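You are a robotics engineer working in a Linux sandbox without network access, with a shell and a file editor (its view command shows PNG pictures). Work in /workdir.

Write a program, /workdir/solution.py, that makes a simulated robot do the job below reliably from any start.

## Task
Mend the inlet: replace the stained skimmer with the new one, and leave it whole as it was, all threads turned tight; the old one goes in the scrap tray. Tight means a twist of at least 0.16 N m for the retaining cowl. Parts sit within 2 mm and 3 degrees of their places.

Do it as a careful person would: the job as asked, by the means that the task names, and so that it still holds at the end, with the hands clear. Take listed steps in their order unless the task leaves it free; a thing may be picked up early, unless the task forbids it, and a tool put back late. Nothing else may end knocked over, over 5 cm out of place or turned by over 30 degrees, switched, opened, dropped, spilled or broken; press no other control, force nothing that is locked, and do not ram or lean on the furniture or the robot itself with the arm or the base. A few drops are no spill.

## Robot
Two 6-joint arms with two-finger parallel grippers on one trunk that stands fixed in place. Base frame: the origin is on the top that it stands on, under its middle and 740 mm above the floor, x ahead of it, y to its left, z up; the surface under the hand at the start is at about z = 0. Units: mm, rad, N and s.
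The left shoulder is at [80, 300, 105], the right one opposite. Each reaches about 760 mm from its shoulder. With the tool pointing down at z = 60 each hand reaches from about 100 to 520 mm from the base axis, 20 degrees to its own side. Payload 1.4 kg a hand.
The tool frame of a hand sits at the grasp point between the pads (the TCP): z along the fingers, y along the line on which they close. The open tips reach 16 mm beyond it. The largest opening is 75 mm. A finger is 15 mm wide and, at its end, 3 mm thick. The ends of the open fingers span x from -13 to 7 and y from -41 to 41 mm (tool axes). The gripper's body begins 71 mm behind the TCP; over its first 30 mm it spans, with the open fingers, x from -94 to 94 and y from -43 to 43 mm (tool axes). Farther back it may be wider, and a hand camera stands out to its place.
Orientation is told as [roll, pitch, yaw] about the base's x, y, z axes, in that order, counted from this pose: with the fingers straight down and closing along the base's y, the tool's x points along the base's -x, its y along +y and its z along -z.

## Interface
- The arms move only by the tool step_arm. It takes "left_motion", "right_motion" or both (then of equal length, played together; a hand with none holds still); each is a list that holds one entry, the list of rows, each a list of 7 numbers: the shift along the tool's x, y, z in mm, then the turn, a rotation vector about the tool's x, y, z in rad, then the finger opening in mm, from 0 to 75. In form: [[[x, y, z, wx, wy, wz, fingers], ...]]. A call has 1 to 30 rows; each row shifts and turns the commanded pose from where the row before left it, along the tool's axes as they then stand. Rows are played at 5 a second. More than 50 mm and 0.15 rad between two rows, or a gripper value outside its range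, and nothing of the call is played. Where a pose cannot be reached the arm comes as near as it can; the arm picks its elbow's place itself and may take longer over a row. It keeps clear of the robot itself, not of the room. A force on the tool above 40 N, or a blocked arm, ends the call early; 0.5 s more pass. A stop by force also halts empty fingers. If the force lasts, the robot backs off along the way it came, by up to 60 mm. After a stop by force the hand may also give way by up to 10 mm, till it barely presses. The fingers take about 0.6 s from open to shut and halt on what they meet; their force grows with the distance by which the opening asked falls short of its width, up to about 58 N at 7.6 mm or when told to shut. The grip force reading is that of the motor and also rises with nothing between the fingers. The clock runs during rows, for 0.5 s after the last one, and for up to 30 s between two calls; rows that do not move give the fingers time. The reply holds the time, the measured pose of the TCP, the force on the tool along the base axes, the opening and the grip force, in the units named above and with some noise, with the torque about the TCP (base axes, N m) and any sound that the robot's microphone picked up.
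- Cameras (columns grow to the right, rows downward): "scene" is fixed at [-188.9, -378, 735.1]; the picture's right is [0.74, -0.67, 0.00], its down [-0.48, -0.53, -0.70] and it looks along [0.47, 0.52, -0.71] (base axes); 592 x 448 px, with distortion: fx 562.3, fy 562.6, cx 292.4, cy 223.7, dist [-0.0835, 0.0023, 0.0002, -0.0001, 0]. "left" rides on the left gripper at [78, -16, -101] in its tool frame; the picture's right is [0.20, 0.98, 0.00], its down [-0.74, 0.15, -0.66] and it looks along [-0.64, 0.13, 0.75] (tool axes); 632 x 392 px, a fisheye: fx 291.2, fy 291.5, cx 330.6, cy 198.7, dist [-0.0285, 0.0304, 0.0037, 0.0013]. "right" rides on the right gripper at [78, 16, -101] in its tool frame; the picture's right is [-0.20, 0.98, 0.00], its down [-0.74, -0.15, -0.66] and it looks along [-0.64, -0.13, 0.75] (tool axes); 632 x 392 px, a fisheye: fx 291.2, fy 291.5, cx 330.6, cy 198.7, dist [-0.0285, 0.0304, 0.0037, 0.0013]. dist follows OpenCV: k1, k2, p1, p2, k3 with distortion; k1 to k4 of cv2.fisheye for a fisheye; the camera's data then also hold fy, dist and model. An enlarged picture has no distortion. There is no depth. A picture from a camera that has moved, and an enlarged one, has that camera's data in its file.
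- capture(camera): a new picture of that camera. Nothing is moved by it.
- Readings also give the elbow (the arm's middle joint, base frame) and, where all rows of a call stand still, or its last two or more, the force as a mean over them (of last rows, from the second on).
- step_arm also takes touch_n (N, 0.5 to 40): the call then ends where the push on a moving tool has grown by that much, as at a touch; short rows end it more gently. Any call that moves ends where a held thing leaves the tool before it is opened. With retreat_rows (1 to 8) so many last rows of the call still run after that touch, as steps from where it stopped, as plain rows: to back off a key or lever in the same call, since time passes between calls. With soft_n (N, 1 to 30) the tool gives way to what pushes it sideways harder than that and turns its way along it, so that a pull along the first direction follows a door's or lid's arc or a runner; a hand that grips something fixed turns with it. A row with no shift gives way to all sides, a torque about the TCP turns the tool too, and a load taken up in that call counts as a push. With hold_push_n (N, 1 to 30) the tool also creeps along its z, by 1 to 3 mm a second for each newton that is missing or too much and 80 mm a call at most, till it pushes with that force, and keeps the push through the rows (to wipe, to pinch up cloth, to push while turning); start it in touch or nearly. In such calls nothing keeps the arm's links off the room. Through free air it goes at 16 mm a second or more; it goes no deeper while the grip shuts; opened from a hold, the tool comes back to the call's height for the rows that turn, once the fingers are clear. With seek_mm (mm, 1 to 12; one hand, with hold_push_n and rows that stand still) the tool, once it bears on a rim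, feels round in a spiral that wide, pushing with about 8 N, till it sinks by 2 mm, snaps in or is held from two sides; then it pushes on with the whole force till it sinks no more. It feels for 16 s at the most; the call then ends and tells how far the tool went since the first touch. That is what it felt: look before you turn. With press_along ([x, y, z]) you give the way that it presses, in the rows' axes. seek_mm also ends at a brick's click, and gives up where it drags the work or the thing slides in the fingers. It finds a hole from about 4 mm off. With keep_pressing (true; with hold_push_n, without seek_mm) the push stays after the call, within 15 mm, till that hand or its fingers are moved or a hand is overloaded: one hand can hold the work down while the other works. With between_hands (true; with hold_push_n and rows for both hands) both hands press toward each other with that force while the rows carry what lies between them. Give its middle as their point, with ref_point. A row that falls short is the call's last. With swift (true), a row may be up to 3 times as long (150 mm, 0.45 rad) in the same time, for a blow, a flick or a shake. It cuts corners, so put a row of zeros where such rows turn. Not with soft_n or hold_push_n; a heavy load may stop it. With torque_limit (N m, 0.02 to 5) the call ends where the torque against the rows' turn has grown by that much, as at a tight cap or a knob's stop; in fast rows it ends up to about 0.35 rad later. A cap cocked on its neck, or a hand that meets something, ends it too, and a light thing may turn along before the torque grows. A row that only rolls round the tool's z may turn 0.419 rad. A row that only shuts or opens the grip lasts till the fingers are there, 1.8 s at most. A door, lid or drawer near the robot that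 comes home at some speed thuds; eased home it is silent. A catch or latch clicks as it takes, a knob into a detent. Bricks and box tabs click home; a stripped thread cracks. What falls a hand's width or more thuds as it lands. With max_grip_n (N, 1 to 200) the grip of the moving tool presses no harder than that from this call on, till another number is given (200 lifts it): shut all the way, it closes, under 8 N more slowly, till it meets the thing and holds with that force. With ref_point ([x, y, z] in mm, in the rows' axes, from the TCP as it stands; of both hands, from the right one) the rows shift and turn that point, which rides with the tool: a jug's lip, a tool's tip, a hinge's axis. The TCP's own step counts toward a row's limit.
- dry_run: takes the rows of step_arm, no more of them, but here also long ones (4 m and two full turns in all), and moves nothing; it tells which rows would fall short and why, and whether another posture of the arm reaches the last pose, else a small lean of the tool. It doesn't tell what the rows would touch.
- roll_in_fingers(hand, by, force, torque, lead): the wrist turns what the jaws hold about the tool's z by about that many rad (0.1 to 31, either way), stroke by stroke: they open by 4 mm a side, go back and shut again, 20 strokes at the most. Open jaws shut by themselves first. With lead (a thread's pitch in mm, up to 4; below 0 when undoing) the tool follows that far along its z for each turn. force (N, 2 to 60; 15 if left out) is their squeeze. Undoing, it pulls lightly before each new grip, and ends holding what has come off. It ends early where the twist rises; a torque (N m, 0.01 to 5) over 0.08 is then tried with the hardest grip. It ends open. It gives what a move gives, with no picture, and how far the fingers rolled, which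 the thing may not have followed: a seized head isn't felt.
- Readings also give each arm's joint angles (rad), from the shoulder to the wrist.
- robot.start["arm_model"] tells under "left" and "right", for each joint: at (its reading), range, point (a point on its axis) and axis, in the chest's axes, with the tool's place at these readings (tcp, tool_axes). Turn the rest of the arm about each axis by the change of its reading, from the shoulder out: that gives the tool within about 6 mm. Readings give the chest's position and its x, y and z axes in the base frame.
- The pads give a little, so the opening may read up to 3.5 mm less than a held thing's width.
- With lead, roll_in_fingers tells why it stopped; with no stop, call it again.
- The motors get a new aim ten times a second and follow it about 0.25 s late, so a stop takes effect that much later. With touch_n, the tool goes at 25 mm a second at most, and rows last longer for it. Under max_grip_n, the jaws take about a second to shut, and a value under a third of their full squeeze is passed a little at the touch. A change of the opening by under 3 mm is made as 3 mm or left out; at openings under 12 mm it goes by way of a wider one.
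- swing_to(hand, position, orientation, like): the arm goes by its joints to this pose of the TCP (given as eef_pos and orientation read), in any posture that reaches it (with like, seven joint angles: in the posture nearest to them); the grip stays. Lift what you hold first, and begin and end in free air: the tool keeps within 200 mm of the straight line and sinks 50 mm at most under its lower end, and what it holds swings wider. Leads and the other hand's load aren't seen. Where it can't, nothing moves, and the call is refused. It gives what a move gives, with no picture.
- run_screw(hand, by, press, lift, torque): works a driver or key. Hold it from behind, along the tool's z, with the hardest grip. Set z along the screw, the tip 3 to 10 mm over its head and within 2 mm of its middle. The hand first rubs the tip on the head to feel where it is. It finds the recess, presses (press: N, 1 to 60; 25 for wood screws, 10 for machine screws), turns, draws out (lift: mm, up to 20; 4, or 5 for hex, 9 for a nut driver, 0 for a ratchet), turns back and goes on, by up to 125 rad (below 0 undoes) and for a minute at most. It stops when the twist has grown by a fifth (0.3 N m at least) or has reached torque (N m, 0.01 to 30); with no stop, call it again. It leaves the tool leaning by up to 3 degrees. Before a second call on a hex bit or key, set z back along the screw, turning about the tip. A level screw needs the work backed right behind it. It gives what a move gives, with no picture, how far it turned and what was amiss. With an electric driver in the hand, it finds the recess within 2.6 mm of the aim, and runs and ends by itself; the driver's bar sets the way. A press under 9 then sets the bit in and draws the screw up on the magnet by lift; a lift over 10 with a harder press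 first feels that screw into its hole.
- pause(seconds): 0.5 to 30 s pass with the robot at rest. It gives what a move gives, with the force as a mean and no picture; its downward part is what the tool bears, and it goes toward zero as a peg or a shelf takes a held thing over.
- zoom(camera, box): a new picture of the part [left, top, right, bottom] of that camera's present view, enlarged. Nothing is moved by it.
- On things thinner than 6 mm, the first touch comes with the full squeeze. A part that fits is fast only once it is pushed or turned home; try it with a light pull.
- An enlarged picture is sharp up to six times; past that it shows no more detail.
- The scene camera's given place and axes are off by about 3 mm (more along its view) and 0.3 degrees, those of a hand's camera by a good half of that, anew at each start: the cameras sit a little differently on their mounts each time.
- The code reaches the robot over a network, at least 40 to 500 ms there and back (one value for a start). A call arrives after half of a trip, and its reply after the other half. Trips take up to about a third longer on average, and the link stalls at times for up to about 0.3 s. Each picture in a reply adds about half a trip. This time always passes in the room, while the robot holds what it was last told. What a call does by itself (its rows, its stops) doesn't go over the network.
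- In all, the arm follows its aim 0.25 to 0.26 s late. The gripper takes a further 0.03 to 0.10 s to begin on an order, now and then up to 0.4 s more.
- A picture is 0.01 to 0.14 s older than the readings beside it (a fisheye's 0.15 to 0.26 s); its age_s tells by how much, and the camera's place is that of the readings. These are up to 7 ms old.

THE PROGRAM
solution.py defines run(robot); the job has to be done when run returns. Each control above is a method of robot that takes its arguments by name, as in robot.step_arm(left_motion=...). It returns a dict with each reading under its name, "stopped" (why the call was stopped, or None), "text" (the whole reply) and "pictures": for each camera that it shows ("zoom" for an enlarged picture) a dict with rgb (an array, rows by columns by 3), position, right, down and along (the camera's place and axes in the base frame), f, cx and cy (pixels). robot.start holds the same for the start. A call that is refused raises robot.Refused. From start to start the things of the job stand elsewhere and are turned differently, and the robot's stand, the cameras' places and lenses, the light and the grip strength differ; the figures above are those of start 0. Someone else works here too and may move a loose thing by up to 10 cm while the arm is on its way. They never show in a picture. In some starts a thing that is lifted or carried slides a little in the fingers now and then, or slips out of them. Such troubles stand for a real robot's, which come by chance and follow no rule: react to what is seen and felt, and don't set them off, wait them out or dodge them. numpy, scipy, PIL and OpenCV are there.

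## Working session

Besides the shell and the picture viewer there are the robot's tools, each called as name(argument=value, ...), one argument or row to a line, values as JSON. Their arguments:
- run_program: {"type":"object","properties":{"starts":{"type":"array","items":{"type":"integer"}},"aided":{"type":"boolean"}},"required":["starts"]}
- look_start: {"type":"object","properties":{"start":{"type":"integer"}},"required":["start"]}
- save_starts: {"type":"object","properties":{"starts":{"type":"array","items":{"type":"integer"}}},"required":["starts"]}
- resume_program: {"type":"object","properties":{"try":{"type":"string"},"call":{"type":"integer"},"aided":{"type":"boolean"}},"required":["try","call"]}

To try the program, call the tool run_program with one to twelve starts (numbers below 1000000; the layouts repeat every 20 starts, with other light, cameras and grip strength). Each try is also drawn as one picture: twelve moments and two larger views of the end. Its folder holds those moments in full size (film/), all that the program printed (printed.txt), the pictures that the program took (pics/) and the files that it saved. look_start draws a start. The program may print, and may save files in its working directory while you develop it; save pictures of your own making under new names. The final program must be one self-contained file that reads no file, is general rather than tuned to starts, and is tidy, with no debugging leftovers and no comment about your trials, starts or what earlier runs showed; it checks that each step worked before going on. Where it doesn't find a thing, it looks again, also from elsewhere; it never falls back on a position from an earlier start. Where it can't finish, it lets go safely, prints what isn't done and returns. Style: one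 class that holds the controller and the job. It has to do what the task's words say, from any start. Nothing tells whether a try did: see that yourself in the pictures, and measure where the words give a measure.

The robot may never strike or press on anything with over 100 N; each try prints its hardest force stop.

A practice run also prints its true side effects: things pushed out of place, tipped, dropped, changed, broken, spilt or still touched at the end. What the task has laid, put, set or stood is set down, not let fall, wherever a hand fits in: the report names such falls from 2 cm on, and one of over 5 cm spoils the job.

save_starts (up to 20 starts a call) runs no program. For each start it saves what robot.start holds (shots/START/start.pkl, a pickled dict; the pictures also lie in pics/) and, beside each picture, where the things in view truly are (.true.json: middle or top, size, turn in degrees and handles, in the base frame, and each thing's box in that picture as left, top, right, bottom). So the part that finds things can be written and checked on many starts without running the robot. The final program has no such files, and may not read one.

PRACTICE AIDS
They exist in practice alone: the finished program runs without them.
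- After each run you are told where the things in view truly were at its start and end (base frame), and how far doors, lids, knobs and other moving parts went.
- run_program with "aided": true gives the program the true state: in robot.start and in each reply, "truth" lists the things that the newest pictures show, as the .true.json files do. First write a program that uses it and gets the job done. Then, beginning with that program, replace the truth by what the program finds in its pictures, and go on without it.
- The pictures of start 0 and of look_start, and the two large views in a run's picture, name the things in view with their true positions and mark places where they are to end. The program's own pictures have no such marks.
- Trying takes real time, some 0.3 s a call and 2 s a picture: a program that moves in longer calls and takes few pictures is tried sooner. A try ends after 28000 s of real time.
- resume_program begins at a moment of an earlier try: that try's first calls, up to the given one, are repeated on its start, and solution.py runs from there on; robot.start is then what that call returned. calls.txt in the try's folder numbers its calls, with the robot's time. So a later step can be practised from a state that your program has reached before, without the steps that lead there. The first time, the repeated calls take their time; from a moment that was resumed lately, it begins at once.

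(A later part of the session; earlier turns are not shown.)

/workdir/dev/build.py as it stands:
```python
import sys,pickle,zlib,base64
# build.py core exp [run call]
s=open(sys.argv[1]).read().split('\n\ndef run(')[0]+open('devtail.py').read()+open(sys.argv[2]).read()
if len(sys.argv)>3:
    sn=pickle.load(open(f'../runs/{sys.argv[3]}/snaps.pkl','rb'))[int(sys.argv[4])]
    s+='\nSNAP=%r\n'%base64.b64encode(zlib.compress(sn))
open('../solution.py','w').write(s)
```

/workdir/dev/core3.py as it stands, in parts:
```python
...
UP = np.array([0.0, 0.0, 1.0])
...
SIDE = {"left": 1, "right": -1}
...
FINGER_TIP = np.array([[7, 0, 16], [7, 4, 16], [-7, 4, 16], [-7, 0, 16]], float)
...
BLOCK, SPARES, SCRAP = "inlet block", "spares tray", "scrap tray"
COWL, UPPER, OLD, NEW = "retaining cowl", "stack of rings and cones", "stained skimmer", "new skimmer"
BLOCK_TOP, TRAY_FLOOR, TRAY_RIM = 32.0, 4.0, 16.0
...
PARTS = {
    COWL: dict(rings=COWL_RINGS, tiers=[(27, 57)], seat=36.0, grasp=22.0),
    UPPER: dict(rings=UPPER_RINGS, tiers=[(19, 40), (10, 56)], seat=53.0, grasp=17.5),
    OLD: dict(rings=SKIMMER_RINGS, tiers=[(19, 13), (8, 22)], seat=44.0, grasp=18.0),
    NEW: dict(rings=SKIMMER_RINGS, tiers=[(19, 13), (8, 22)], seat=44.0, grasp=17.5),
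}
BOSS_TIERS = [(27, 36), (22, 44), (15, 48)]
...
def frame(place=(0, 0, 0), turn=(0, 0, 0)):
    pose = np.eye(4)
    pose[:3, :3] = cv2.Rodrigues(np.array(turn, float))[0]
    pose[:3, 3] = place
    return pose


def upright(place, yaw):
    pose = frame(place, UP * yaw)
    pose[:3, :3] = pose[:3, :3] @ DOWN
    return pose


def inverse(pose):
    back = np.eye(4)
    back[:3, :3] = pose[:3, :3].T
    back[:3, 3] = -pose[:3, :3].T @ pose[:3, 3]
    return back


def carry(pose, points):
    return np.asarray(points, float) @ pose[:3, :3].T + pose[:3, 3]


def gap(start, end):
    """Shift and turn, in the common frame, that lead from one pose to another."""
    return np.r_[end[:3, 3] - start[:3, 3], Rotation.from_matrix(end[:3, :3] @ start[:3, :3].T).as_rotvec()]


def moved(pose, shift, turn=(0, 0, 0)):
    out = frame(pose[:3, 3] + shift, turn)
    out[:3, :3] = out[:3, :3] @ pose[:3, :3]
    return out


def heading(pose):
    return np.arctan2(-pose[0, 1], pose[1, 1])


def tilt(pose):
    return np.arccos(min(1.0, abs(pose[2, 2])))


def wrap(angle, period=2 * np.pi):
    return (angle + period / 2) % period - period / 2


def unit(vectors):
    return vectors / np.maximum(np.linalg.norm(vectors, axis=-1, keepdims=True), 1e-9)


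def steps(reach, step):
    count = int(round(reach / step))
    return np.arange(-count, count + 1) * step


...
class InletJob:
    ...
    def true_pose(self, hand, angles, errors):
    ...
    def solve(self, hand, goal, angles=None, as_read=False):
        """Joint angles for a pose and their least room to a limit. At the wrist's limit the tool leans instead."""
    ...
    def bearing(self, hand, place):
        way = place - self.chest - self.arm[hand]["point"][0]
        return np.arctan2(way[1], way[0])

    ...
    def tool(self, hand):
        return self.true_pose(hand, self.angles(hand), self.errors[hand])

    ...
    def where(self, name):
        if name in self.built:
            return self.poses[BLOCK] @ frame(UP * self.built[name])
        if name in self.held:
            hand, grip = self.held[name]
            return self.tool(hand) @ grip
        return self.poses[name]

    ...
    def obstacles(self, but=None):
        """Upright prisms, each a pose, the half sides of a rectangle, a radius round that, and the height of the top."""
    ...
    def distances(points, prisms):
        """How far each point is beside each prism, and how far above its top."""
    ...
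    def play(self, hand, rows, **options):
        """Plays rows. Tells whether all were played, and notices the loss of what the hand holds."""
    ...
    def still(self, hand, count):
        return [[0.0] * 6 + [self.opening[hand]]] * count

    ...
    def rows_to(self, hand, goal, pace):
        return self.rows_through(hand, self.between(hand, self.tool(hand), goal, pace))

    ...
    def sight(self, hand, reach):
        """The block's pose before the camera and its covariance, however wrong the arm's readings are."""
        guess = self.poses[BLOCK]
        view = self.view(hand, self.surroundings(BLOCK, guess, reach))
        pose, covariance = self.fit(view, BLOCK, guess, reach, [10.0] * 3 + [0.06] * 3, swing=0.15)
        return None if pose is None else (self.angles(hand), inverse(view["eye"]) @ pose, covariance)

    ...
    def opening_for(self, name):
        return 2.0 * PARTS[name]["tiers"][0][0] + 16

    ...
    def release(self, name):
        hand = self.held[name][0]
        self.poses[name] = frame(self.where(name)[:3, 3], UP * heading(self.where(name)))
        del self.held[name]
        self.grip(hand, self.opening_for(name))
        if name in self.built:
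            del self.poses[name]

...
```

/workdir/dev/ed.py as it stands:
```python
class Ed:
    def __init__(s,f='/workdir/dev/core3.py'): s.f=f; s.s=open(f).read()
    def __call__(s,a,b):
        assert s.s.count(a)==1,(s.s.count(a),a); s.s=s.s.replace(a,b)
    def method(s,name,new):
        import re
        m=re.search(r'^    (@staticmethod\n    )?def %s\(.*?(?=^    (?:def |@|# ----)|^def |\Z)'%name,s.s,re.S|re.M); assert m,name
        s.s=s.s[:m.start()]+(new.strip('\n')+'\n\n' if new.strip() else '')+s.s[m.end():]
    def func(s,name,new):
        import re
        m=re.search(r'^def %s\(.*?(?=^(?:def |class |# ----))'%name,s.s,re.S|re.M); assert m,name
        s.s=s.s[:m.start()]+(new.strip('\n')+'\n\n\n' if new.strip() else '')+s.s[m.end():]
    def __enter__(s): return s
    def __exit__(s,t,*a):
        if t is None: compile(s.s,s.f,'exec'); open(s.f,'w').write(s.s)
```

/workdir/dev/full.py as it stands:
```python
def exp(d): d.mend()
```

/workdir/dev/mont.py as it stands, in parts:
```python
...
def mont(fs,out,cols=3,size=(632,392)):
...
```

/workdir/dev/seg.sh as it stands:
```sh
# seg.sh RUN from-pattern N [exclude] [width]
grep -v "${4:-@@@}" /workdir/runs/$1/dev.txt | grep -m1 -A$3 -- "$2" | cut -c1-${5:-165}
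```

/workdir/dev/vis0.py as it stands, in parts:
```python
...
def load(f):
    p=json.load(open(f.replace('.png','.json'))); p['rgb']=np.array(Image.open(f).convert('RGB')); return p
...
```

```bash
cd /workdir/dev; cat lay.py; python3 lay.py 2>/dev/null | head -50; cat ../runs/018_start12/printed.txt | head -20; bash seg.sh 018_start12 "> hand_over_to_left" 70
```

```text
import json,pickle,numpy as np
for n in list(range(20))+[20,21,22]:
    T={}
    for c in('scene','left','right'):
        for t in json.load(open(f'../shots/{n}/pics/000_{c}.true.json'))['things']:
            if 'centre' in t: T[t['name']]=t
    s=pickle.load(open(f'../shots/{n}/start.pkl','rb'))
    f=lambda k:(f"{T[k]['centre'][0]:4.0f},{T[k]['centre'][1]:4.0f},{T[k].get('yaw',0):4.0f}" if k in T else ' '*14)
    print(n,'B',f('inlet block')[:9],'|sp',f('spares tray'),'|n',f('new skimmer')[:9],'|sc',f('scrap tray'),'|lf',f('ion inlet leaflet'),'|',[ (k,v['centre'][:2]) for k,v in T.items() if k not in('inlet block','spares tray','new skimmer','scrap tray','ion inlet leaflet','gas cone','retaining cowl')],np.round(s['left_eef_pos']),np.round(s['arm_model']['left']['point'][1]))
0 B  290, -10 |sp  260, 166, -81 |n  265, 184 |sc  274,-166, -98 |lf  533, -14,-107 | [('yellow duster', [408.0, 396.0])] [399. 298. 131.] [ 80. 300.   0.]
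1 B  290, -10 |sp  260, 198, -77 |n  249, 165 |sc  304,-200,-113 |lf  542, -98, -76 | [('yellow duster', [408.0, 396.0])] [398. 298. 132.] [ 80. 300.   0.]
2 B  290, -10 |sp  274, 188,-111 |n  275, 227 |sc  260,-213,-113 |lf  507, -18, -79 | [('yellow duster', [408.0, 396.0])] [398. 298. 132.] [ 80. 300.   0.]
3 B  290, -10 |sp  245, 180, -82 |n  242, 199 |sc  271,-170, -67 |lf  480, -74, -89 | [('yellow duster', [408.0, 396.0])] [398. 298. 135.] [ 80. 300.   0.]
4 B  290, -10 |sp  280, 154, -88 |n  255, 168 |sc  331,-199,-111 |lf  548,  65, -81 | [('yellow duster', [408.0, 396.0])] [398. 298. 131.] [ 80. 300.   0.]
5 B  240, -10 |sp  237, 190, -78 |n  223, 166 |sc  228,-205, -74 |lf  501,  20, -84 | [('yellow duster', [358.0, 396.0])] [398. 298. 134.] [ 80. 300.   0.]
6 B  290,  90 |sp  288, 282,-116 |n  273, 264 |sc  263,-126, -56 |lf  548,  92, -75 | [('yellow duster', [408.0, 496.0])] [398. 297. 134.] [ 80. 300.   0.]
7 B  290, -10 |sp  237, 165, -70 |n  246, 123 |sc  305,-195, -98 |lf  543, -39, -80 | [('yellow duster', [408.0, 396.0])] [400. 297. 116.] [ 80. 300.   0.]
8 B  290, -10 |sp  255, 196, -76 |n  287, 160 |sc  269,-187,-105 |lf  492,  53, -90 | [('yellow duster', [408.0, 396.0])] [399. 298. 123.] [ 80. 300.   0.]
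9 B  290, -10 |sp  262, 150,-116 |n  237, 140 |sc  310,-172, -72 |lf  500, -59, -89 | [('yellow duster', [408.0, 396.0])] [398. 298. 135.] [ 80. 300.   0.]
10 B  290, -10 |sp  285, 153, -87 |n  278, 168 |sc  279,-174, -54 |lf  542, -79, -90 | [('yellow duster', [408.0, 396.0])] [399. 298. 126.] [ 80. 300.   0.]
11 B  290, -10 |sp  255, 167, -74 |n  266, 146 |sc  251,-214, -91 |lf  494, -12,-100 | [('yellow duster', [408.0, 396.0])] [398. 298. 135.] [ 80. 300.   0.]
12 B  290,  40 |sp  261, 195,-118 |n  283, 171 |sc  230,-141,-125 |lf  488,  53, -86 | [('yellow duster', [408.0, 446.0])] [309. 298. 131.] [ 80. 300.   0.]
13 B  240,  40 |sp  208, 255, -98 |n  220, 289 |sc  246,-101, -98 |lf  482,  60, -89 | [('yellow duster', [358.0, 446.0])] [387. 220. 148.] [ 80. 296.   0.]
14 B  290, -10 |sp  258, 157, -95 |n  258, 157 |sc  280,-193, -98 |lf  515, -55,-103 | [('yellow duster', [408.0, 396.0])] [399. 298. 120.] [ 80. 300.   0.]
15 B  290, -10 |sp  246, 169, -94 |n  239, 143 |sc  284,-156, -99 |lf  489,  21, -85 | [('yellow duster', [408.0, 396.0])] [397. 298. 125.] [ 80. 300.   0.]
16 B  290, -10 |sp  266, 179, -57 |n  260, 216 |sc  310,-151, -99 |lf  546,  67, -82 | [('yellow duster', [408.0, 396.0])] [397. 298. 131.] [ 80. 300.   0.]
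17 B  290,  90 |sp  293, 272, -89 |n  301, 250 |sc  251, -82, -74 |lf  488,  -7, -87 | [('yellow duster', [408.0, 496.0])] [397. 298. 136.] [ 80. 300.   0.]
18 B  290, -10 |sp  328, 196,-113 |n  343, 176 |sc  244,-170,-117 |lf  487,-128, -87 | [('yellow duster', [408.0, 396.0])] [400. 298. 111.] [ 80. 300.   0.]
19 B  290, -10 |sp  274, 133, -99 |n  255, 152 |sc  237,-157,-115 |lf  500,-107, -99 | [('yellow duster', [408.0, 396.0])] [397. 298. 131.] [ 80. 300.   0.]
20 B  290, -10 |sp  260, 166, -81 |n  265, 184 |sc  274,-166, -98 |lf  533, -14,-107 | [('yellow duster', [408.0, 396.0])] [399. 297. 131.] [ 80. 300.   0.]
21 B  290, -10 |sp  260, 198, -77 |n  249, 165 |sc  304,-200,-113 |lf  542, -98, -76 | [('yellow duster', [408.0, 396.0])] [399. 298. 132.] [ 80. 300.   0.]
22 B  290, -10 |sp  274, 188,-111 |n  275, 227 |sc  260,-213,-113 |lf  507, -18, -79 | [('yellow duster', [408.0, 396.0])] [398. 298. 127.] [ 80. 300.   0.]
the new skimmer does not go down onto its seat; trying again
the new skimmer does not go down onto its seat; trying again
the new skimmer does not go down onto its seat; trying again
Stopped because the new skimmer does not go down onto its seat. Not done: fit the new skimmer; fit the rings and cones; screw the cowl on tight.
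the new skimmer does not sit in the fingers as it should
the new skimmer slipped out of the fingers
#151 t335 > hand_over_to_left
#152 t338   . 6 rows  r [ 229.5 -145.4   89.7] [ -0.   -0.2 -37.6] F [0.3, -0.8, -0.3] -0.02 w 54.4 0.1 q1.20
#153 t341   . 11 rows  r [ 259.8 -299.6  130.9] [ 0.2  0.1 -0.5] F [0.9, 1.2, -0.2] 0.01 w 54.4 0.2 q1.36
#154 t344   . 7 rows  l [219.8 193.7 111. ] [ 0.   0.  -0.3] F [-0.7, 1.7, 0.3] -0.02 w 54.2 0.0 q1.21
#154 t344 > fit_part left new skimmer
#154 t344 > straddle left new skimmer
#155 t344   fit spares tr ok 0.80/72 [237.8 194.3   1.5] d [-1.8  0.4  0.8] tilt 0.1 yaw 61.6 true [261.0, 195.0] 0.0 0 -118.0
#156 t344   scan new skimmer 0.62 [[262.0, 170.0, 4.0], [283.0, 183.0, 4.0], [182.0, 165.0, 4.0]]
#157 t344   fit new skimm ok 0.75/126 [262.4 169.7   1.9] d [ 0.6 -0.5 -2.1] tilt 0.3 yaw -0.0 true [283.0, 171.0] 4.0 0 65.0
#158 t350   . 9 rows  l [261.5 169.3  89.4] [-0.1 -0.  57.4] F [-0.4, 0.3, 0.0] -0.02 w 54.2 0.0 q1.11
#159 t352   . 5 rows  l [262.9 169.7  52.7] [-0.   0.  57.6] F [-0.4, 0.4, 0.5] -0.01 w 54.2 0.0 q0.96
#160 t352   fit new skimm ok 0.75/131 [261.  170.1   2.8] d [-1.4  0.3  0.9] tilt 0.1 yaw -0.0 true [283.0, 171.0] 4.0 0 65.0
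#161 t355   . 5 rows  l [261.4 170.1  28.3] [-0.  -0.1 57.5] F [-0.6, 0.8, -0.5] 0.01 w 54.2 0.1 q0.86
#162 t355   fit new skimm ok 0.68/119 [260.7 170.1   3.2] d [-0.3  0.   0.4] tilt 0.2 yaw -0.0 true [283.0, 171.0] 4.0 0 65.0
#163 t357   . 2 rows  l [260.5 169.8  20.7] [-0.1 -0.1 57.5] F [-1.2, -0.2, 0.4] 0.0 w 54.2 0.0 q0.82
#164 t357   fit new skimm ok 0.71/124 [260.1 169.6   3.1] d [-0.6 -0.5 -0.1] tilt 0.4 yaw -0.0 true [283.0, 171.0] 4.0 0 65.0
#165 t365   . 6 rows {'max_grip_n': 200.0} l [260.7 169.2  20.7] [-0.   0.2 57.6] F [0.6, 0.1, 1.8] 0.05 w 39.3 51.3 q0.83
#165 t365 > raise_off new skimmer
#166 t367   . 5 rows  l [261.5 169.5  25.5] [-0.1  0.1 57.5] F [1.6, 0.4, -1.2] 0.02 w 39.3 51.2 q0.84
#167 t367   fit new skimm ok 0.72/120 [260.2 171.4   8. ] d [-0.7  1.5  0.2] tilt 0.6 yaw 57.5 true [283.0, 173.0] 8.0 0 68.0
#168 t371   . 5 rows  l [261.4 168.7  40.5] [-0.6 -0.1 57.4] F [1.0, 0.1, -1.5] 0.0 w 39.3 51.2 q0.90
#168 t371 > seat new skimmer 44.0
#169 t375   . 15 rows  l [269.4  38.5  72.2] [-0.2 -0.9 48.7] F [-0.1, 0.3, -1.3] -0.02 w 39.3 51.1 q1.07
#170 t375   fit inlet blo ok 0.62/61 [265.9  36.   -0.4] d [-3.1 -1.1 -0.6] tilt 0.0 yaw 2.3 true [289.0, 37.0] 0.0 0 -87.0
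#171 t375   fit new skimm ok 0.68/113 [268.9  41.   54.9] d [0.3 0.3 0.1] tilt 2.1 yaw 48.7 true [291.0, 42.0] 54.0 2 61.0
#172 t379   . 4 rows  l [267.7  31.4  69.7] [-1.   1.5 48.9] F [1.0, -0.3, 3.9] -0.02 w 39.3 51.0 q1.04
#173 t381   . 2 rows  l [267.3  31.3  69.4] [-1.3  1.7 48.9] F [1.9, 0.2, 4.9] -0.02 w 39.3 51.0 q1.03
#174 t382   . 2 rows  l [267.   31.5  69.1] [-1.4  1.7 48.9] F [0.7, -0.2, 5.7] -0.05 w 39.3 51.1 q1.02
#175 t383   . 2 rows  l [267.   32.2  69.2] [-1.3  1.6 48.8] F [0.6, -0.4, 4.1] -0.01 w 39.3 50.9 q1.03
#176 t385   . 2 rows  l [266.4  32.4  69. ] [-1.   1.5 48.9] F [-0.2, -0.6, 5.3] -0.02 w 39.3 51.3 q1.03
#177 t386   . 2 rows  l [266.5  32.6  68.8] [-0.8  1.5 48.8] F [0.6, -0.6, 6.4] -0.01 w 39.3 51.0 q1.04
#178 t386   fit inlet blo FAIL 0.50/57 [266.6  36.7  -1.3] d [ 0.8  0.7 -0.9] tilt 0.0 yaw 2.5 true [289.0, 37.0] 0.0 0 -87.0
#179 t386   fit new skimm ok 0.71/118 [265.9  34.6  51.5] d [0.1 0.1 0.1] tilt 0.5 yaw 48.8 true [288.0, 35.0] 52.0 1 61.0
#180 t390   . 3 rows  l [266.3  32.8  67.7] [-0.7  1.8 48.8] F [1.4, -0.3, 12.1] 0.0 w 39.3 51.3 q1.03
#181 t391   . 2 rows  l [266.2  32.8  67.4] [-0.7  1.8 48.8] F [1.0, -1.0, 12.2] 0.02 w 39.3 51.0 q1.03
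#182 t393   . 2 rows  l [265.4  32.6  67.3] [-0.7  1.8 48.7] F [1.1, -0.7, 14.6] 0.03 w 39.3 50.7 q1.03
#183 t394   . 2 rows  l [265.6  32.7  67. ] [-0.3  1.8 48.7] F [0.5, 0.3, 14.3] 0.0 w 39.3 51.1 q1.04
#184 t396   . 2 rows  l [265.5  32.7  66.7] [-0.3  1.6 48.8] F [1.9, -0.1, 18.2] 0.02 w 39.3 50.6 q1.04
#185 t397   . 2 rows  l [266.3  33.3  66.5] [-0.2  1.7 48.8] F [0.2, 0.6, 16.8] 0.01 w 39.3 50.4 q1.04
#186 t397   fit inlet blo FAIL 0.49/57 [266.4  37.5  -3.2] d [ 0.6  1.5 -2.8] tilt 0.0 yaw 2.5 true [289.0, 37.0] 0.0 0 -87.0
#187 t397   fit new skimm ok 0.71/119 [265.6  35.4  49.1] d [ 0.1  0.2 -0.1] tilt 0.8 yaw 48.8 true [288.0, 35.0] 52.0 0 62.0
#188 t401   . 10 rows {'touch_n': 5.0} l [266.2  31.3  68.6] [-1.1  2.5 48.9] F [0.1, 0.4, 4.8] -0.05 w 39.3 51.3 q1.02
#189 t403   . 6 rows {'hold_push_n': 8.0} l [265.8  31.1  68. ] [-1.2  2.5 48.8] F [-0.4, 0.8, 7.4] -0.02 w 39.3 50.6 q1.02
#190 t403   fit inlet blo FAIL 0.45/52 [266.4  35.3  -1.3] d [ 0.6 -0.6 -0.9] tilt 0.0 yaw 2.5 true [289.0, 37.0] 0.0 0 -87.0
#191 t403   fit new skimm ok 0.69/115 [265.1  32.9  50.6] d [0. 0. 0.] tilt 0.4 yaw 48.9 true [287.0, 34.0] 52.0 0 62.0
#192 t408   . 8 rows {'hold_push_n': 10.0} l [265.6  31.   67.8] [-1.2  2.7 48.8] F [0.7, 1.5, 10.5] -0.02 w 39.3 51.4 q1.02
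#193 t408   fit inlet blo FAIL 0.45/52 [266.2  35.3  -1.5] d [ 0.3 -0.7 -1.1] tilt 0.0 yaw 2.5 true [289.0, 37.0] 0.0 0 -87.0
#194 t408   fit new skimm ok 0.71/119 [264.9  32.7  50.3] d [ 0.1  0.  -0.1] tilt 0.5 yaw 48.9 true [287.0, 34.0] 52.0 1 62.0
#195 t427   . 8 rows {'hold_push_n': 10.0, 'seek_mm': 4.0} l [266.5  29.2  68.1] [-0.2  1.9 47.9] F [-0.2, 3.3, 7.5] -0.01 w 39.3 51.0 q1.05
#195 t427   NOTE ['the left tool went since the first touch: [0.5, -1.1, 0.2]']
#196 t427   fit inlet blo FAIL 0.44/51 [266.8  34.6  -1.1] d [ 0.9 -1.4 -0.7] tilt 0.0 yaw 2.4 true [289.0, 37.0] 0.0 0 -87.0
#197 t427   fit new skimm ok 0.71/118 [265.8  31.4  50.5] d [ 0.   0.  -0.1] tilt 0.9 yaw 47.9 true [288.0, 33.0] 52.0 1 61.0
#198 t447   . 8 rows {'hold_push_n': 10.0, 'seek_mm': 4.0} l [268.3  30.   67.8] [-0.9  2.7 48.7] F [0.2, 1.7, 7.6] 0.0 w 39.3 50.9 q1.03
#198 t447   NOTE ['the left tool went since the first touch: [1.9, 0.6, -0.2]']
#198 t447 !! seat RuntimeError('the new skimmer does not go down onto its seat')
#198 t447 !! fit_part RuntimeError('the new skimmer does not go down onto its seat')
#198 t447 > fit_part left new skimmer
#198 t447 > seat new skimmer 44.0
#199 t448   . 2 rows  l [269.9  30.9  69.9] [-0.8  2.1 48.7] F [-0.6, 1.1, -1.0] 0.0 w 39.3 51.0 q1.04
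#200 t450   . 2 rows  l [269.1  30.5  70.3] [-0.9  2.1 48.6] F [0.9, -1.1, -0.8] 0.0 w 39.3 50.7 q1.04
#201 t451   . 2 rows  l [269.   30.   72.1] [-1.   2.3 48.6] F [0.3, -1.1, -1.4] 0.02 w 39.3 50.7 q1.05
#202 t453   . 2 rows  l [266.7  34.2  72.1] [-0.5  2.6 48.3] F [0.1, -0.9, -1.3] 0.02 w 39.3 51.1 q1.05
#203 t453   fit inlet blo FAIL 0.54/61 [267.9  35.5   0.3] d [ 2.  -0.4  0.7] tilt 0.1 yaw 2.7 true [289.0, 37.0] 0.0 0 -87.0
#204 t456   . 3 rows  l [266.2  34.8  78. ] [-0.5  2.6 48.3] F [0.6, -0.5, -2.2] 0.01 w 39.3 50.0 q1.07
#205 t458   . 8 rows  l [265.2  35.3 136.9] [-0.5 -0.2 -1.6] F [0.2, 0.6, -2.0] 0.02 w 39.3 51.1 q1.36
#206 t458   scan inlet block 0.69 [[269.0, 32.0, 0.0], [283.0, 137.0, 0.0], [189.0, 32.0, 0.0]]
#207 t458   fit inlet blo ok 0.79/81 [268.4  34.3  -0.2] d [-1.   1.8 -0.2] tilt 0.1 yaw 2.5 true [289.0, 37.0] 0.0 0 -87.0
#208 t458   fit new skimm ok 0.72/120 [266.9  37.2 119.6] d [-0.2  0.   0.1] tilt 2.5 yaw -1.6 true [286.0, 40.0] 119.0 3 11.0
#209 t468   . 24 rows  l [268.3  32.8  69.4] [-0.2  2.1 47.5] F [1.9, -0.8, 3.2] -0.02 w 39.3 50.9 q1.05
#210 t470   . 2 rows  l [268.4  33.3  69.1] [-0.8  2.3 48.4] F [-0.6, 0.5, 2.0] -0.04 w 39.3 51.1 q1.04
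#211 t471   . 2 rows  l [268.   32.9  69.1] [-0.9  2.2 48.2] F [1.2, 0.6, 3.3] -0.03 w 39.3 50.9 q1.03
```

```bash
cd /workdir; ls shots | head -30; ls shots/7 shots/7/pics; cat shots/7/pics/000_scene.true.json | python3 -c "
import json,sys
d=json.load(sys.stdin)
for t in (d if isinstance(d,list) else d.get('things',d)): print(t)
"
```

```text
0
1
10
11
12
13
14
15
16
17
18
19
2
20
21
22
23
24
25
26
27
28
29
3
30
31
32
33
34
35
shots/7:
pics
start.pkl

shots/7/pics:
000_left.json
000_left.png
000_left.true.json
000_right.json
000_right.png
000_right.true.json
000_scene.json
000_scene.png
000_scene.true.json
{'name': 'new skimmer', 'centre': [246.0, 123.0, 15.0], 'size': [38.0, 38.0, 22.0], 'yaw': -180.0, 'tilt': 0, 'foot_top_z': [4.0, 26.0], 'box': [184, 329, 209, 353]}
{'name': 'gas cone', 'centre': [290.0, -10.0, 95.0], 'size': [38.0, 38.0, 29.0], 'yaw': -90.0, 'tilt': 0, 'foot_top_z': [80.0, 109.0], 'box': [227, 240, 247, 255]}
{'name': 'retaining cowl', 'centre': [290.0, -10.0, 64.0], 'size': [54.0, 54.0, 57.0], 'yaw': -90.0, 'tilt': 0, 'foot_top_z': [36.0, 93.0], 'box': [221, 235, 256, 280]}
{'name': 'scrap tray', 'top': [305.0, -195.0, 4.0], 'size': [120.0, 100.0], 'yaw': -98.0}
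{'name': 'yellow duster', 'centre': [408.0, 396.0, 17.0], 'corners': [[303.0, 356.0, 17.0], [534.0, 325.0, 10.0], [492.0, 492.0, 6.0], [299.0, 466.0, 16.0]], 'top_z': 55.0, 'own_corners': [[301.0, 466.0, 1.0], [304.0, 364.0, 1.0], [497.0, 387.0, 1.0], [448.0, 505.0, 1.0]], 'lies_open': 0.33, 'box': [-14, 308, 53, 456]}
{'name': 'scrap tray', 'centre': [305.0, -195.0, 8.0], 'size': [130.0, 110.0, 16.0], 'yaw': -98.0, 'tilt': 0, 'foot_top_z': [0.0, 16.0], 'box': [266, 177, 354, 248]}
{'name': 'spares tray', 'centre': [237.0, 165.0, 8.0], 'size': [130.0, 110.0, 16.0], 'yaw': -70.0, 'tilt': 0, 'foot_top_z': [0.0, 16.0], 'box': [127, 314, 229, 414]}
{'name': 'ion inlet leaflet', 'centre': [543.0, -39.0, 133.0], 'size': [420.0, 193.0, 265.0], 'yaw': -80.0, 'tilt': 0, 'foot_top_z': [0.0, 265.0], 'box': [10, 9, 271, 290]}
{'name': 'inlet block', 'centre': [290.0, -10.0, 24.0], 'size': [100.0, 100.0, 48.0], 'yaw': -90.0, 'tilt': 0, 'foot_top_z': [0.0, 48.0], 'box': [199, 235, 281, 313]}
```

```bash
cd /workdir/dev; cat > t8.py <<'E'
import json,pickle,numpy as np,sys
import core3 as c
from core3 import *
class R:
    Refused=Exception
for n in range(20):
    T={}
    for cam in('scene','left','right'):
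        for t in json.load(open(f'../shots/{n}/pics/000_{cam}.true.json'))['things']:
            if 'centre' in t: T[t['name']]=t
    r=R(); r.start=pickle.load(open(f'../shots/{n}/start.pkl','rb'))
    j=InletJob(r)
    P=lambda k,z=0:frame([*T[k]['centre'][:2],z],UP*np.radians(T[k]['yaw']))
    j.poses={BLOCK:P(BLOCK),SPARES:P(SPARES),NEW:P(NEW,4)}; j.built={}
    tray=j.poses[SPARES]; foot=j.poses[NEW][:3,3]
    walls=[(tray@frame([x,y,0]),half,0,16) for x,y,half in ((63.5,0,(1.5,55)),(-63.5,0,(1.5,55)),(0,53.5,(65,1.5)),(0,-53.5,(65,1.5)))]
    others=[p for p in j.obstacles(NEW) if p[3]!=16]
    out=[]
    for op in (54,50,46):
        hull=np.vstack([j.hull('left',o) for o in np.linspace(38,op,5)])
        best=[]
        for yaw in j.bearing('left',foot)+steps(1.75,0.0875):
            cl=min(np.maximum(*j.distances(carry(upright(foot+UP*h,yaw),hull),walls+others)).min() for h in (17.5,21,25,42))
            best.append((cl,np.degrees(yaw)))
        cl,yaw=max(best); out.append('op%d %.1f @%.0f'%(op,cl,yaw))
    print(n,carry(inverse(tray),foot)[:2].round(),*out,sep=' | ')
E
python3 t8.py
```

```text
0 | [-17.   8.] | op54 11.9 @-125 | op50 13.4 @-125 | op46 14.8 @-130
1 | [ 30. -18.] | op54 3.5 @60 | op50 4.8 @60 | op46 6.2 @60
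2 | [-37. -13.] | op54 4.2 @-89 | op50 6.1 @-109 | op46 8.1 @-109
3 | [-19.  -0.] | op54 13.0 @-79 | op50 15.0 @-79 | op46 17.0 @-79
4 | [-15. -24.] | op54 11.2 @6 | op50 11.2 @16 | op46 13.0 @1
5 | [ 21. -19.] | op54 8.2 @46 | op50 9.5 @41 | op46 11.2 @41
6 | [23. -6.] | op54 11.2 @66 | op50 12.5 @30 | op46 14.2 @30
7 | [43. -6.] | op54 1.5 @-69 | op50 1.6 @-69 | op46 1.6 @-69
8 | [43. 22.] | op54 -0.9 @8 | op50 -0.9 @54 | op46 0.8 @-77
9 | [ 20. -18.] | op54 8.7 @8 | op50 10.1 @3 | op46 11.2 @3
10 | [-15.  -6.] | op54 12.8 @-36 | op50 14.3 @-36 | op46 15.9 @-36
11 | [23.  5.] | op54 11.2 @-72 | op50 11.2 @64 | op46 11.2 @64
12 | [11. 31.] | op54 2.9 @-30 | op50 3.0 @-30 | op46 3.1 @-30
13 | [-35.   7.] | op54 10.1 @-99 | op50 11.2 @-99 | op46 11.2 @-89
14 | [ 0. -0.] | op54 23.7 @-6 | op50 24.3 @-6 | op46 24.3 @-6
15 | [26. -5.] | op54 11.2 @59 | op50 11.6 @59 | op46 13.3 @59
16 | [-34.  15.] | op54 3.6 @-88 | op50 4.9 @-88 | op46 6.3 @-83
17 | [22.  8.] | op54 9.8 @-112 | op50 11.2 @-92 | op46 11.2 @89
18 | [13. 22.] | op54 11.2 @-24 | op50 11.2 @-24 | op46 11.2 @-24
19 | [-16. -22.] | op54 11.2 @-12 | op50 11.2 @-2 | op46 11.9 @-12
```

```bash
cd /workdir/dev; python3 -c "
import mont
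mont.mont(['../runs/018_start12/s0155.jpg','../runs/018_start12/s0160.jpg','../runs/018_start12/s0164.jpg','../runs/018_start12/s0167.jpg'],'/workdir/pics/m.png',2,(520,400))"; cat mont.py
```

```text
import sys, numpy as np
from PIL import Image, ImageDraw
def mont(fs,out,cols=3,size=(632,392)):
    ims=[]
    for f in fs:
        if isinstance(f,str):
            im=Image.open(f).convert('RGB'); name=f.split('/')[-1]
        else: im=Image.fromarray(f); name=''
        k=min(size[0]/im.width,size[1]/im.height)
        im=im.resize((int(im.width*k),int(im.height*k)),Image.LANCZOS); c=Image.new('RGB',size); c.paste(im,(0,0))
        ImageDraw.Draw(c).text((3,3),name,fill=(255,255,0)); ims.append(np.array(c))
    while len(ims)%cols: ims.append(np.zeros_like(ims[0]))
    Image.fromarray(np.vstack([np.hstack(ims[i:i+cols]) for i in range(0,len(ims),cols)])).save(out)
if __name__=='__main__':
    mont(sys.argv[2:],'/workdir/pics/m.png',int(sys.argv[1]))
```

View /workdir/pics/m.png

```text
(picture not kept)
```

```bash
cd /workdir/dev; python3 scan.py 018 0 | cut -c1-260; grep -h "max_grip" ../runs/018_start{0,1,5,6,13,18}/dev.txt | grep -v " w 7\| w 69" | sed 's/.*max_grip_n.: \([0-9.]*\)}.* w \(\S*\) \(\S*\).*/\1 \2 \3/' | awk '$3>5{k=$1" "int($2/10); if(!(k in lo)||$2<lo[k])lo[k]=$2; if($2>hi[k])hi[k]=$2} END{for(k in lo)print k,lo[k],hi[k]}'; grep -h "NOTE" ../runs/018_*/dev.txt | sed 's/^#[0-9]* t[0-9]* *//; s/[-0-9.]\+/N/g' | sort | uniq -c | sort -rn | head
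```

```text
018_start0 Fopen95 1.7 max 2.6 learn 1.9 {'scr': 0.9, 'inl': 0.74, 'spa': 0.75, 'ret': 0.74, 'sta': 0.64, 'new': 0.7} W 37.3 36.7 36.9 37.2 tw [0.01, 0.2, 0.28, 0.23, 0.31, 0.28, 0.39, 0.57] #336 t563 real 1123 cpu 68
018_start1 Fopen95 2.0 max 2.9 learn 2.0 {'scr': 0.9, 'inl': 0.77, 'spa': 0.72, 'ret': 0.77, 'sta': 0.66, 'new': 0.65} W 37.3 36.7 36.9 37.3 tw [0.12, 0.26, 0.27, 0.29, 0.3, 0.33, 0.38, 0.59] #353 t662 real 1236 cpu 71
018_start2 Fopen95 2.2 max 2.7 learn 2.1 {'scr': 0.88, 'inl': 0.93, 'spa': 0.77, 'ret': 0.8, 'sta': 0.65, 'new': 0.74} W 37.3 37.0 38.9 tw [] #274 t434 real 898 cpu 74
018_start5 Fopen95 1.8 max 2.2 learn 1.4 {'scr': 1.0, 'inl': 0.76, 'spa': 0.76, 'ret': 0.8, 'sta': 0.69, 'new': 0.68} W 37.3 36.7 37.0 37.3 tw [0.04, 0.29, 0.26, 0.3, 0.3, 0.29, 0.46, 0.84] #330 t654 real 1158 cpu 68
018_start6 Fopen95 1.8 max 3.1 learn 1.8 {'scr': 0.97, 'inl': 0.8, 'spa': 0.72, 'ret': 0.82, 'sta': 0.73, 'new': 0.6} W 37.2 36.3 36.9 37.2 tw [0.01, 0.2, 0.26, 0.27, 0.29, 0.24, 0.28, 0.52, 0.81] #327 t540 real 1119 cpu 70
018_start12 Fopen95 1.9 max 4.3 learn 1.6 {'scr': 0.91, 'inl': 0.62, 'spa': 0.8, 'ret': 0.82, 'sta': 0.63, 'new': 0.68} W 37.2 36.4 39.3 tw [] #319 t743 real 1260 cpu 70
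018_start13 Fopen95 2.0 max 3.2 learn 1.7 {'scr': 0.88, 'inl': 0.79, 'spa': 0.74, 'ret': 0.78, 'sta': 0.66, 'new': 0.63} W 37.3 37.0 36.6 37.3 tw [0.01, 0.19, 0.28, 0.28, 0.29, 0.26, 0.33, 0.48, 0.28, 0.27, 0.56] #354 t618 real 1189 cpu 73
018_start18 Fopen95 1.9 max 2.6 learn 2.0 {'scr': 0.88, 'inl': 0.81, 'spa': 0.73, 'ret': 0.81, 'sta': 0.63, 'new': 0.71} W 37.4 36.8 36.8 37.4 tw [-0.07, 0.12, 0.25, 0.29, 0.28, 0.35, 0.43, 0.68] #338 t618 real 1239 cpu 71
30.0 5 52.8 53.5
200.0 3 36.3 37.4
200.0 5 52.4 53.3
     23 NOTE ['stops so far: N, the hardest at N N']
      8 NOTE ['the left tool went since the first touch: [N, N, N]']
      6 NOTE ['stopped in row N (left hand): the torque grew by the amount asked; the commanded pose is now the measured one']
      1 NOTE ['stops so far: N, the hardest at N N', 'stopped in row N (left hand): the force on the tool passed its limit at N N (the readings are from after the']
```

```bash
cd /workdir/dev; cp core3.py core3_b018.py; cat > /tmp/e.py <<'E'
import sys; sys.path.insert(0,'/workdir/dev')
from ed import Ed
with Ed() as rep:
    rep('''# A finger in tool axes, y counted from its pad: the outline that the camera sees, and its tip and root.''',
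        '''# A finger in tool axes, y counted from its pad: the outline that the camera sees, and points that enclose it.''')
    rep('''FINGER_TIP = np.array([[7, 0, 16], [7, 4, 16], [-7, 4, 16], [-7, 0, 16]], float)
FINGER_ROOT = np.array([[7, 0, -71], [7, 32, -71], [-85, 32, -71], [-85, 0, -71]], float)
''','''FINGER = np.array([[x, y, 16 - 87 * share] for share in (0, 0.06, 0.12, 0.2, 0.3, 0.45, 0.6, 0.8, 1)
                   for x in (7, -6.5 - 79 * share) for y in (0, 3 + 29 * share ** 1.5)])
''')
    rep('''seat is the height of its foot on the block.
''','''seat is the height of its foot on the block,
# grasp the height of the TCP over its foot, and opening that of the fingers that go round it.
''')
    rep("seat=36.0, grasp=22.0)","seat=36.0, grasp=22.0, opening=70.0)")
    rep("seat=53.0, grasp=17.5)","seat=53.0, grasp=17.5, opening=54.0)")
    rep("seat=44.0, grasp=18.0)","seat=44.0, grasp=18.0, opening=54.0)")
    rep("seat=44.0, grasp=17.5)","seat=44.0, grasp=17.5, opening=48.0)")
    rep.method('ground','''
    def beneath(self, place):
        """The name of the block or tray that lies under a place, if any."""
        for name, half in ((BLOCK, (50, 50)), (SPARES, (62, 52)), (SCRAP, (62, 52))):
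            if name in self.poses and (np.abs(carry(inverse(self.poses[name]), [*place[:2], 0])[:2]) < half).all():
                return name
        return None

    def ground(self, place):
        return {BLOCK: BLOCK_TOP, SPARES: TRAY_FLOOR, SCRAP: TRAY_FLOOR, None: 0.0}[self.beneath(place)]
''')
    rep.method('obstacles','''
    def obstacles(self, but=None, inside=None):
        """Upright prisms, each a pose, the half sides of a rectangle, a radius round that, and the height of the top.

        A tray counts as solid, but for the one that the fingers are to work inside: there all beyond its walls does.
        """
        block = self.poses[BLOCK]
        prisms = [(block, (50, 50), 0, BLOCK_TOP)] + [(block, (0, 0), radius, top) for radius, top in BOSS_TIERS]
        for name in (*self.built, *self.poses):
            if name in PARTS and name != but and name not in self.held:
                pose = self.where(name)
                prisms += [(pose, (0, 0), radius, pose[2, 3] + top) for radius, top in PARTS[name]["tiers"]]
            elif name in (SPARES, SCRAP):
                walls = ((82, 0, (20, 92)), (-82, 0, (20, 92)), (0, 72, (102, 20)), (0, -72, (102, 20)))
                prisms += [(self.poses[name] @ frame([x, y, 0]), half, 0, TRAY_RIM)
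                           for x, y, half in (walls if name == inside else [(0, 0, (65, 55))])]
        return prisms
''')
    rep('''        finger = np.vstack([FINGER_TIP + share * (FINGER_ROOT - FINGER_TIP) for share in (0, 0.06, 0.13, 0.25, 0.4, 0.6, 0.8, 1)])
        finger = finger + [0, opening / 2, 0]
''','''        finger = FINGER + [0, opening / 2, 0]
''')
    rep('''        finger = np.vstack([FINGER_TIP + share * (FINGER_ROOT - FINGER_TIP) for share in np.linspace(-0.02, 1, 8)])
        finger = finger + [0, self.state[hand + "_width"] / 2, 0]
''','''        finger = np.vstack([FINGER, FINGER + [0, 1, 1.7]]) + [0, self.state[hand + "_width"] / 2, 0]
''')
    rep.method('clearance','''
    def clearance(self, points, but=None, inside=None):
        trunk = [(frame(), (0, 0), 52, 70), (frame(), (0, 0), 35, 1000)]
        return np.maximum(*self.distances(points, self.obstacles(but, inside) + trunk)).min()
''')
    rep.method('choose_yaw','''
    def choose_yaw(self, hand, places, name=None, wish=None, square_to=None):
        """The yaw with the most room for the hand, open round a part, at these places, and its merit in mm of clearance."""
        wish = self.yaw(hand, self.tool(hand)) if wish is None else wish
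        hull, rated = self.hull(hand, PARTS[name]["opening"] if name else 75.0, laden=name not in self.held), []
        yaws = self.bearing(hand, places[0]) + steps(1.75, 0.175)
        if square_to is not None:
            yaws = np.unique(np.round((yaws - square_to) / (np.pi / 6))) * np.pi / 6 + square_to
        for yaw in yaws:
            merit = min(14.0, *(self.clearance(carry(upright(place, yaw), hull), name, self.beneath(place)) for place in places))
            for place in places:
                angles, room = self.solve(hand, upright(place, yaw))
                merit -= 100 * max(0.0, 0.15 - room) + 60 * tilt(self.true_pose(hand, angles, self.errors[hand]))
            rated.append((merit - abs(yaw - wish), yaw, merit))
        return max(rated)[1:]
''')
    rep('self.choose_yaw(hand, [place], 75.0, wish=0.0)','self.choose_yaw(hand, [place], wish=0.0)')
    rep.method('opening_for','')
    rep.s=rep.s.replace('self.opening_for(name), name)','name)').replace('self.opening_for(OLD), OLD,','OLD,').replace('self.opening_for(name)','PARTS[name]["opening"]')
    rep('''            self.opening[hand] = PARTS[name]["opening"]
            turn = yaw
            if yaw is None:
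                square_to = heading(self.where(name)) if name == UPPER else None
                turn = self.choose_yaw(hand, [foot + low, foot + low + 25 * UP], self.opening[hand], name, square_to=square_to)[0]
''','''            self.opening[hand] = part["opening"]
            turn = yaw
            if yaw is None:
                guide = UPPER if name == UPPER else self.beneath(foot)
                square_to = heading(self.where(guide)) if guide else None
                turn = self.choose_yaw(hand, [foot + low, foot + low + 25 * UP], name, square_to=square_to)[0]
''')
    rep("(low + 8 * UP, 2.0)","(low + 13 * UP, 1.3)")
    rep('''        part = PARTS[name]
        for _ in range(5):
''','''        part = PARTS[name]
        if name in self.held:
            self.release(name)
        for _ in range(5):
''')
    rep('''PARTS[name]["tiers"][0][0] < 2.5:''','''PARTS[name]["tiers"][0][0] < 0.3:''')
    rep.method('move','''
    def advance(self, hand, goal, pace):
        """Goes straight toward a pose. Slow moves, which are those near things, stop at a touch."""
        guard = {"touch_n": self.touch[hand]} if pace < 9 else {}
        for _ in range(3):
            if self.play(hand, self.rows_to(hand, goal, pace) + self.still(hand, 1), **guard):
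                return
            if self.state["stopped"]:
                break
        raise RuntimeError(f"the {hand} hand does not get to {np.round(goal[:3, 3])}")

    def move(self, hand, goal, pace=20.0, within=None):
        """Goes straight to a pose, and then corrects for the joints' friction till it is within so many mm."""
        before = np.array(self.state[hand + "_force"])
        self.advance(hand, goal, pace)
        goal = self.true_pose(hand, self.solve(hand, goal, self.angles(hand))[0], self.errors[hand])
        for _ in range(5 if within else 0):
            miss = gap(self.tool(hand), goal)
            if np.linalg.norm(miss[:3]) < within and np.linalg.norm(miss[3:]) < 0.012 * within + 0.004:
                break
            if (before - self.state[hand + "_force"]) @ unit(miss[:3]) > self.touch[hand]:
                raise RuntimeError(f"something is in the way of the {hand} hand")
            self.advance(hand, moved(self.tool(hand), 0.8 * miss[:3], 0.8 * miss[3:]), pace)
''')
    rep('''        self.wrist_reserve = 0.04
''','''        self.touch = {hand: 12.0 for hand in SIDE}
        self.wrist_reserve = 0.04
''')
    rep('''                sighting = self.sight(hand, 12.0 if sightings else 35.0)
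''','''                self.touch[hand] = float(np.clip(10 + 2 * np.linalg.norm(self.state[hand + "_force"]), self.touch[hand], 35))
                sighting = self.sight(hand, 12.0 if sightings else 35.0)
''')
    rep('''            taken = found + ([self.poses[BLOCK]] if name in (SPARES, SCRAP) else [])
            if score > 0.2 and all(np.linalg.norm(pose[:2, 3] - other[:2, 3]) > 15 * grain for other in taken):
                found.append(pose)
        return found[:3]
''','''            taken = [other for other in found if abs(wrap(heading(pose) - heading(other), period)) < 0.35]
            taken += [self.poses[BLOCK]] if name in (SPARES, SCRAP) else []
            if score > 0.2 and all(np.linalg.norm(pose[:2, 3] - other[:2, 3]) > 15 * grain for other in taken):
                found.append(pose)
        return found[:4]
''')
E
python3 /tmp/e.py; grep -n "opening_for\|FINGER_TIP\|choose_yaw" core3.py | cut -c1-190
cat > t8.py <<'E'
import json,pickle,numpy as np,sys
from core3 import *
class R:
    Refused=Exception
for n in range(20):
    T={}
    for cam in('scene','left','right'):
        for t in json.load(open(f'../shots/{n}/pics/000_{cam}.true.json'))['things']:
            if 'centre' in t: T[t['name']]=t
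    r=R(); r.start=pickle.load(open(f'../shots/{n}/start.pkl','rb'))
    j=InletJob(r)
    P=lambda k,z=0:frame([*T[k]['centre'][:2],z],UP*np.radians(T[k]['yaw']))
    j.poses={BLOCK:P(BLOCK),SPARES:P(SPARES),NEW:P(NEW,4)}; j.built={}
    foot=j.poses[NEW][:3,3]
    y,m=j.choose_yaw('left',[foot+17.5*UP,foot+42*UP],NEW,square_to=heading(j.poses[SPARES]))
    print(n,carry(inverse(j.poses[SPARES]),foot)[:2].round(),'yaw %.0f rel %.0f merit %.1f'%(np.degrees(y),np.degrees(y-heading(j.poses[SPARES]))%180,m))
E
python3 t8.py
```

```text
438:    def choose_yaw(self, hand, places, name=None, wish=None, square_to=None):
659:            yaw, merit = self.choose_yaw(hand, [place], wish=0.0)
793:                turn = self.choose_yaw(hand, [foot + low, foot + low + 25 * UP], name, square_to=square_to)[0]
870:        yaw = self.choose_yaw(hand, [foot + UP * PARTS[name]["grasp"]], name)[0]
902:            if self.choose_yaw(hand, [foot + UP * PARTS[name]["grasp"]], name)[1] > 9:
917:            yaw = self.choose_yaw(hand, [axis + UP * (level + PARTS[name]["grasp"]) for level in (height, top + 7)], name)[0]
961:            yaw = self.choose_yaw(hand, [middle + UP * (TRAY_FLOOR + PARTS[OLD]["grasp"])], OLD, wish=0.0)[0]
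0 [-17.   8.] yaw 9 rel 90 merit 14.0
1 [ 30. -18.] yaw 73 rel 150 merit 5.9
2 [-37. -13.] yaw -111 rel 0 merit 9.4
3 [-19.  -0.] yaw -22 rel 60 merit 13.6
4 [-15. -24.] yaw 2 rel 90 merit 14.0
5 [ 21. -19.] yaw 12 rel 90 merit 11.8
6 [23. -6.] yaw 34 rel 150 merit 14.0
7 [43. -6.] yaw -70 rel 0 merit 3.5
8 [43. 22.] yaw -76 rel 0 merit 1.5
9 [ 20. -18.] yaw 4 rel 120 merit 12.9
10 [-15.  -6.] yaw 3 rel 90 merit 14.0
11 [23.  5.] yaw -74 rel 0 merit 14.0
12 [11. 31.] yaw -28 rel 90 merit 5.3
13 [-35.   7.] yaw -98 rel 0 merit 14.0
14 [ 0. -0.] yaw -5 rel 90 merit 14.0
15 [26. -5.] yaw 56 rel 150 merit 14.0
16 [-34.  15.] yaw -57 rel 0 merit 7.3
17 [22.  8.] yaw -89 rel 0 merit 14.0
18 [13. 22.] yaw -23 rel 90 merit 8.1
19 [-16. -22.] yaw -9 rel 90 merit 14.0
```

```bash
cd /workdir/dev; python3 build.py core3.py full.py
```

```text
(no output)
```

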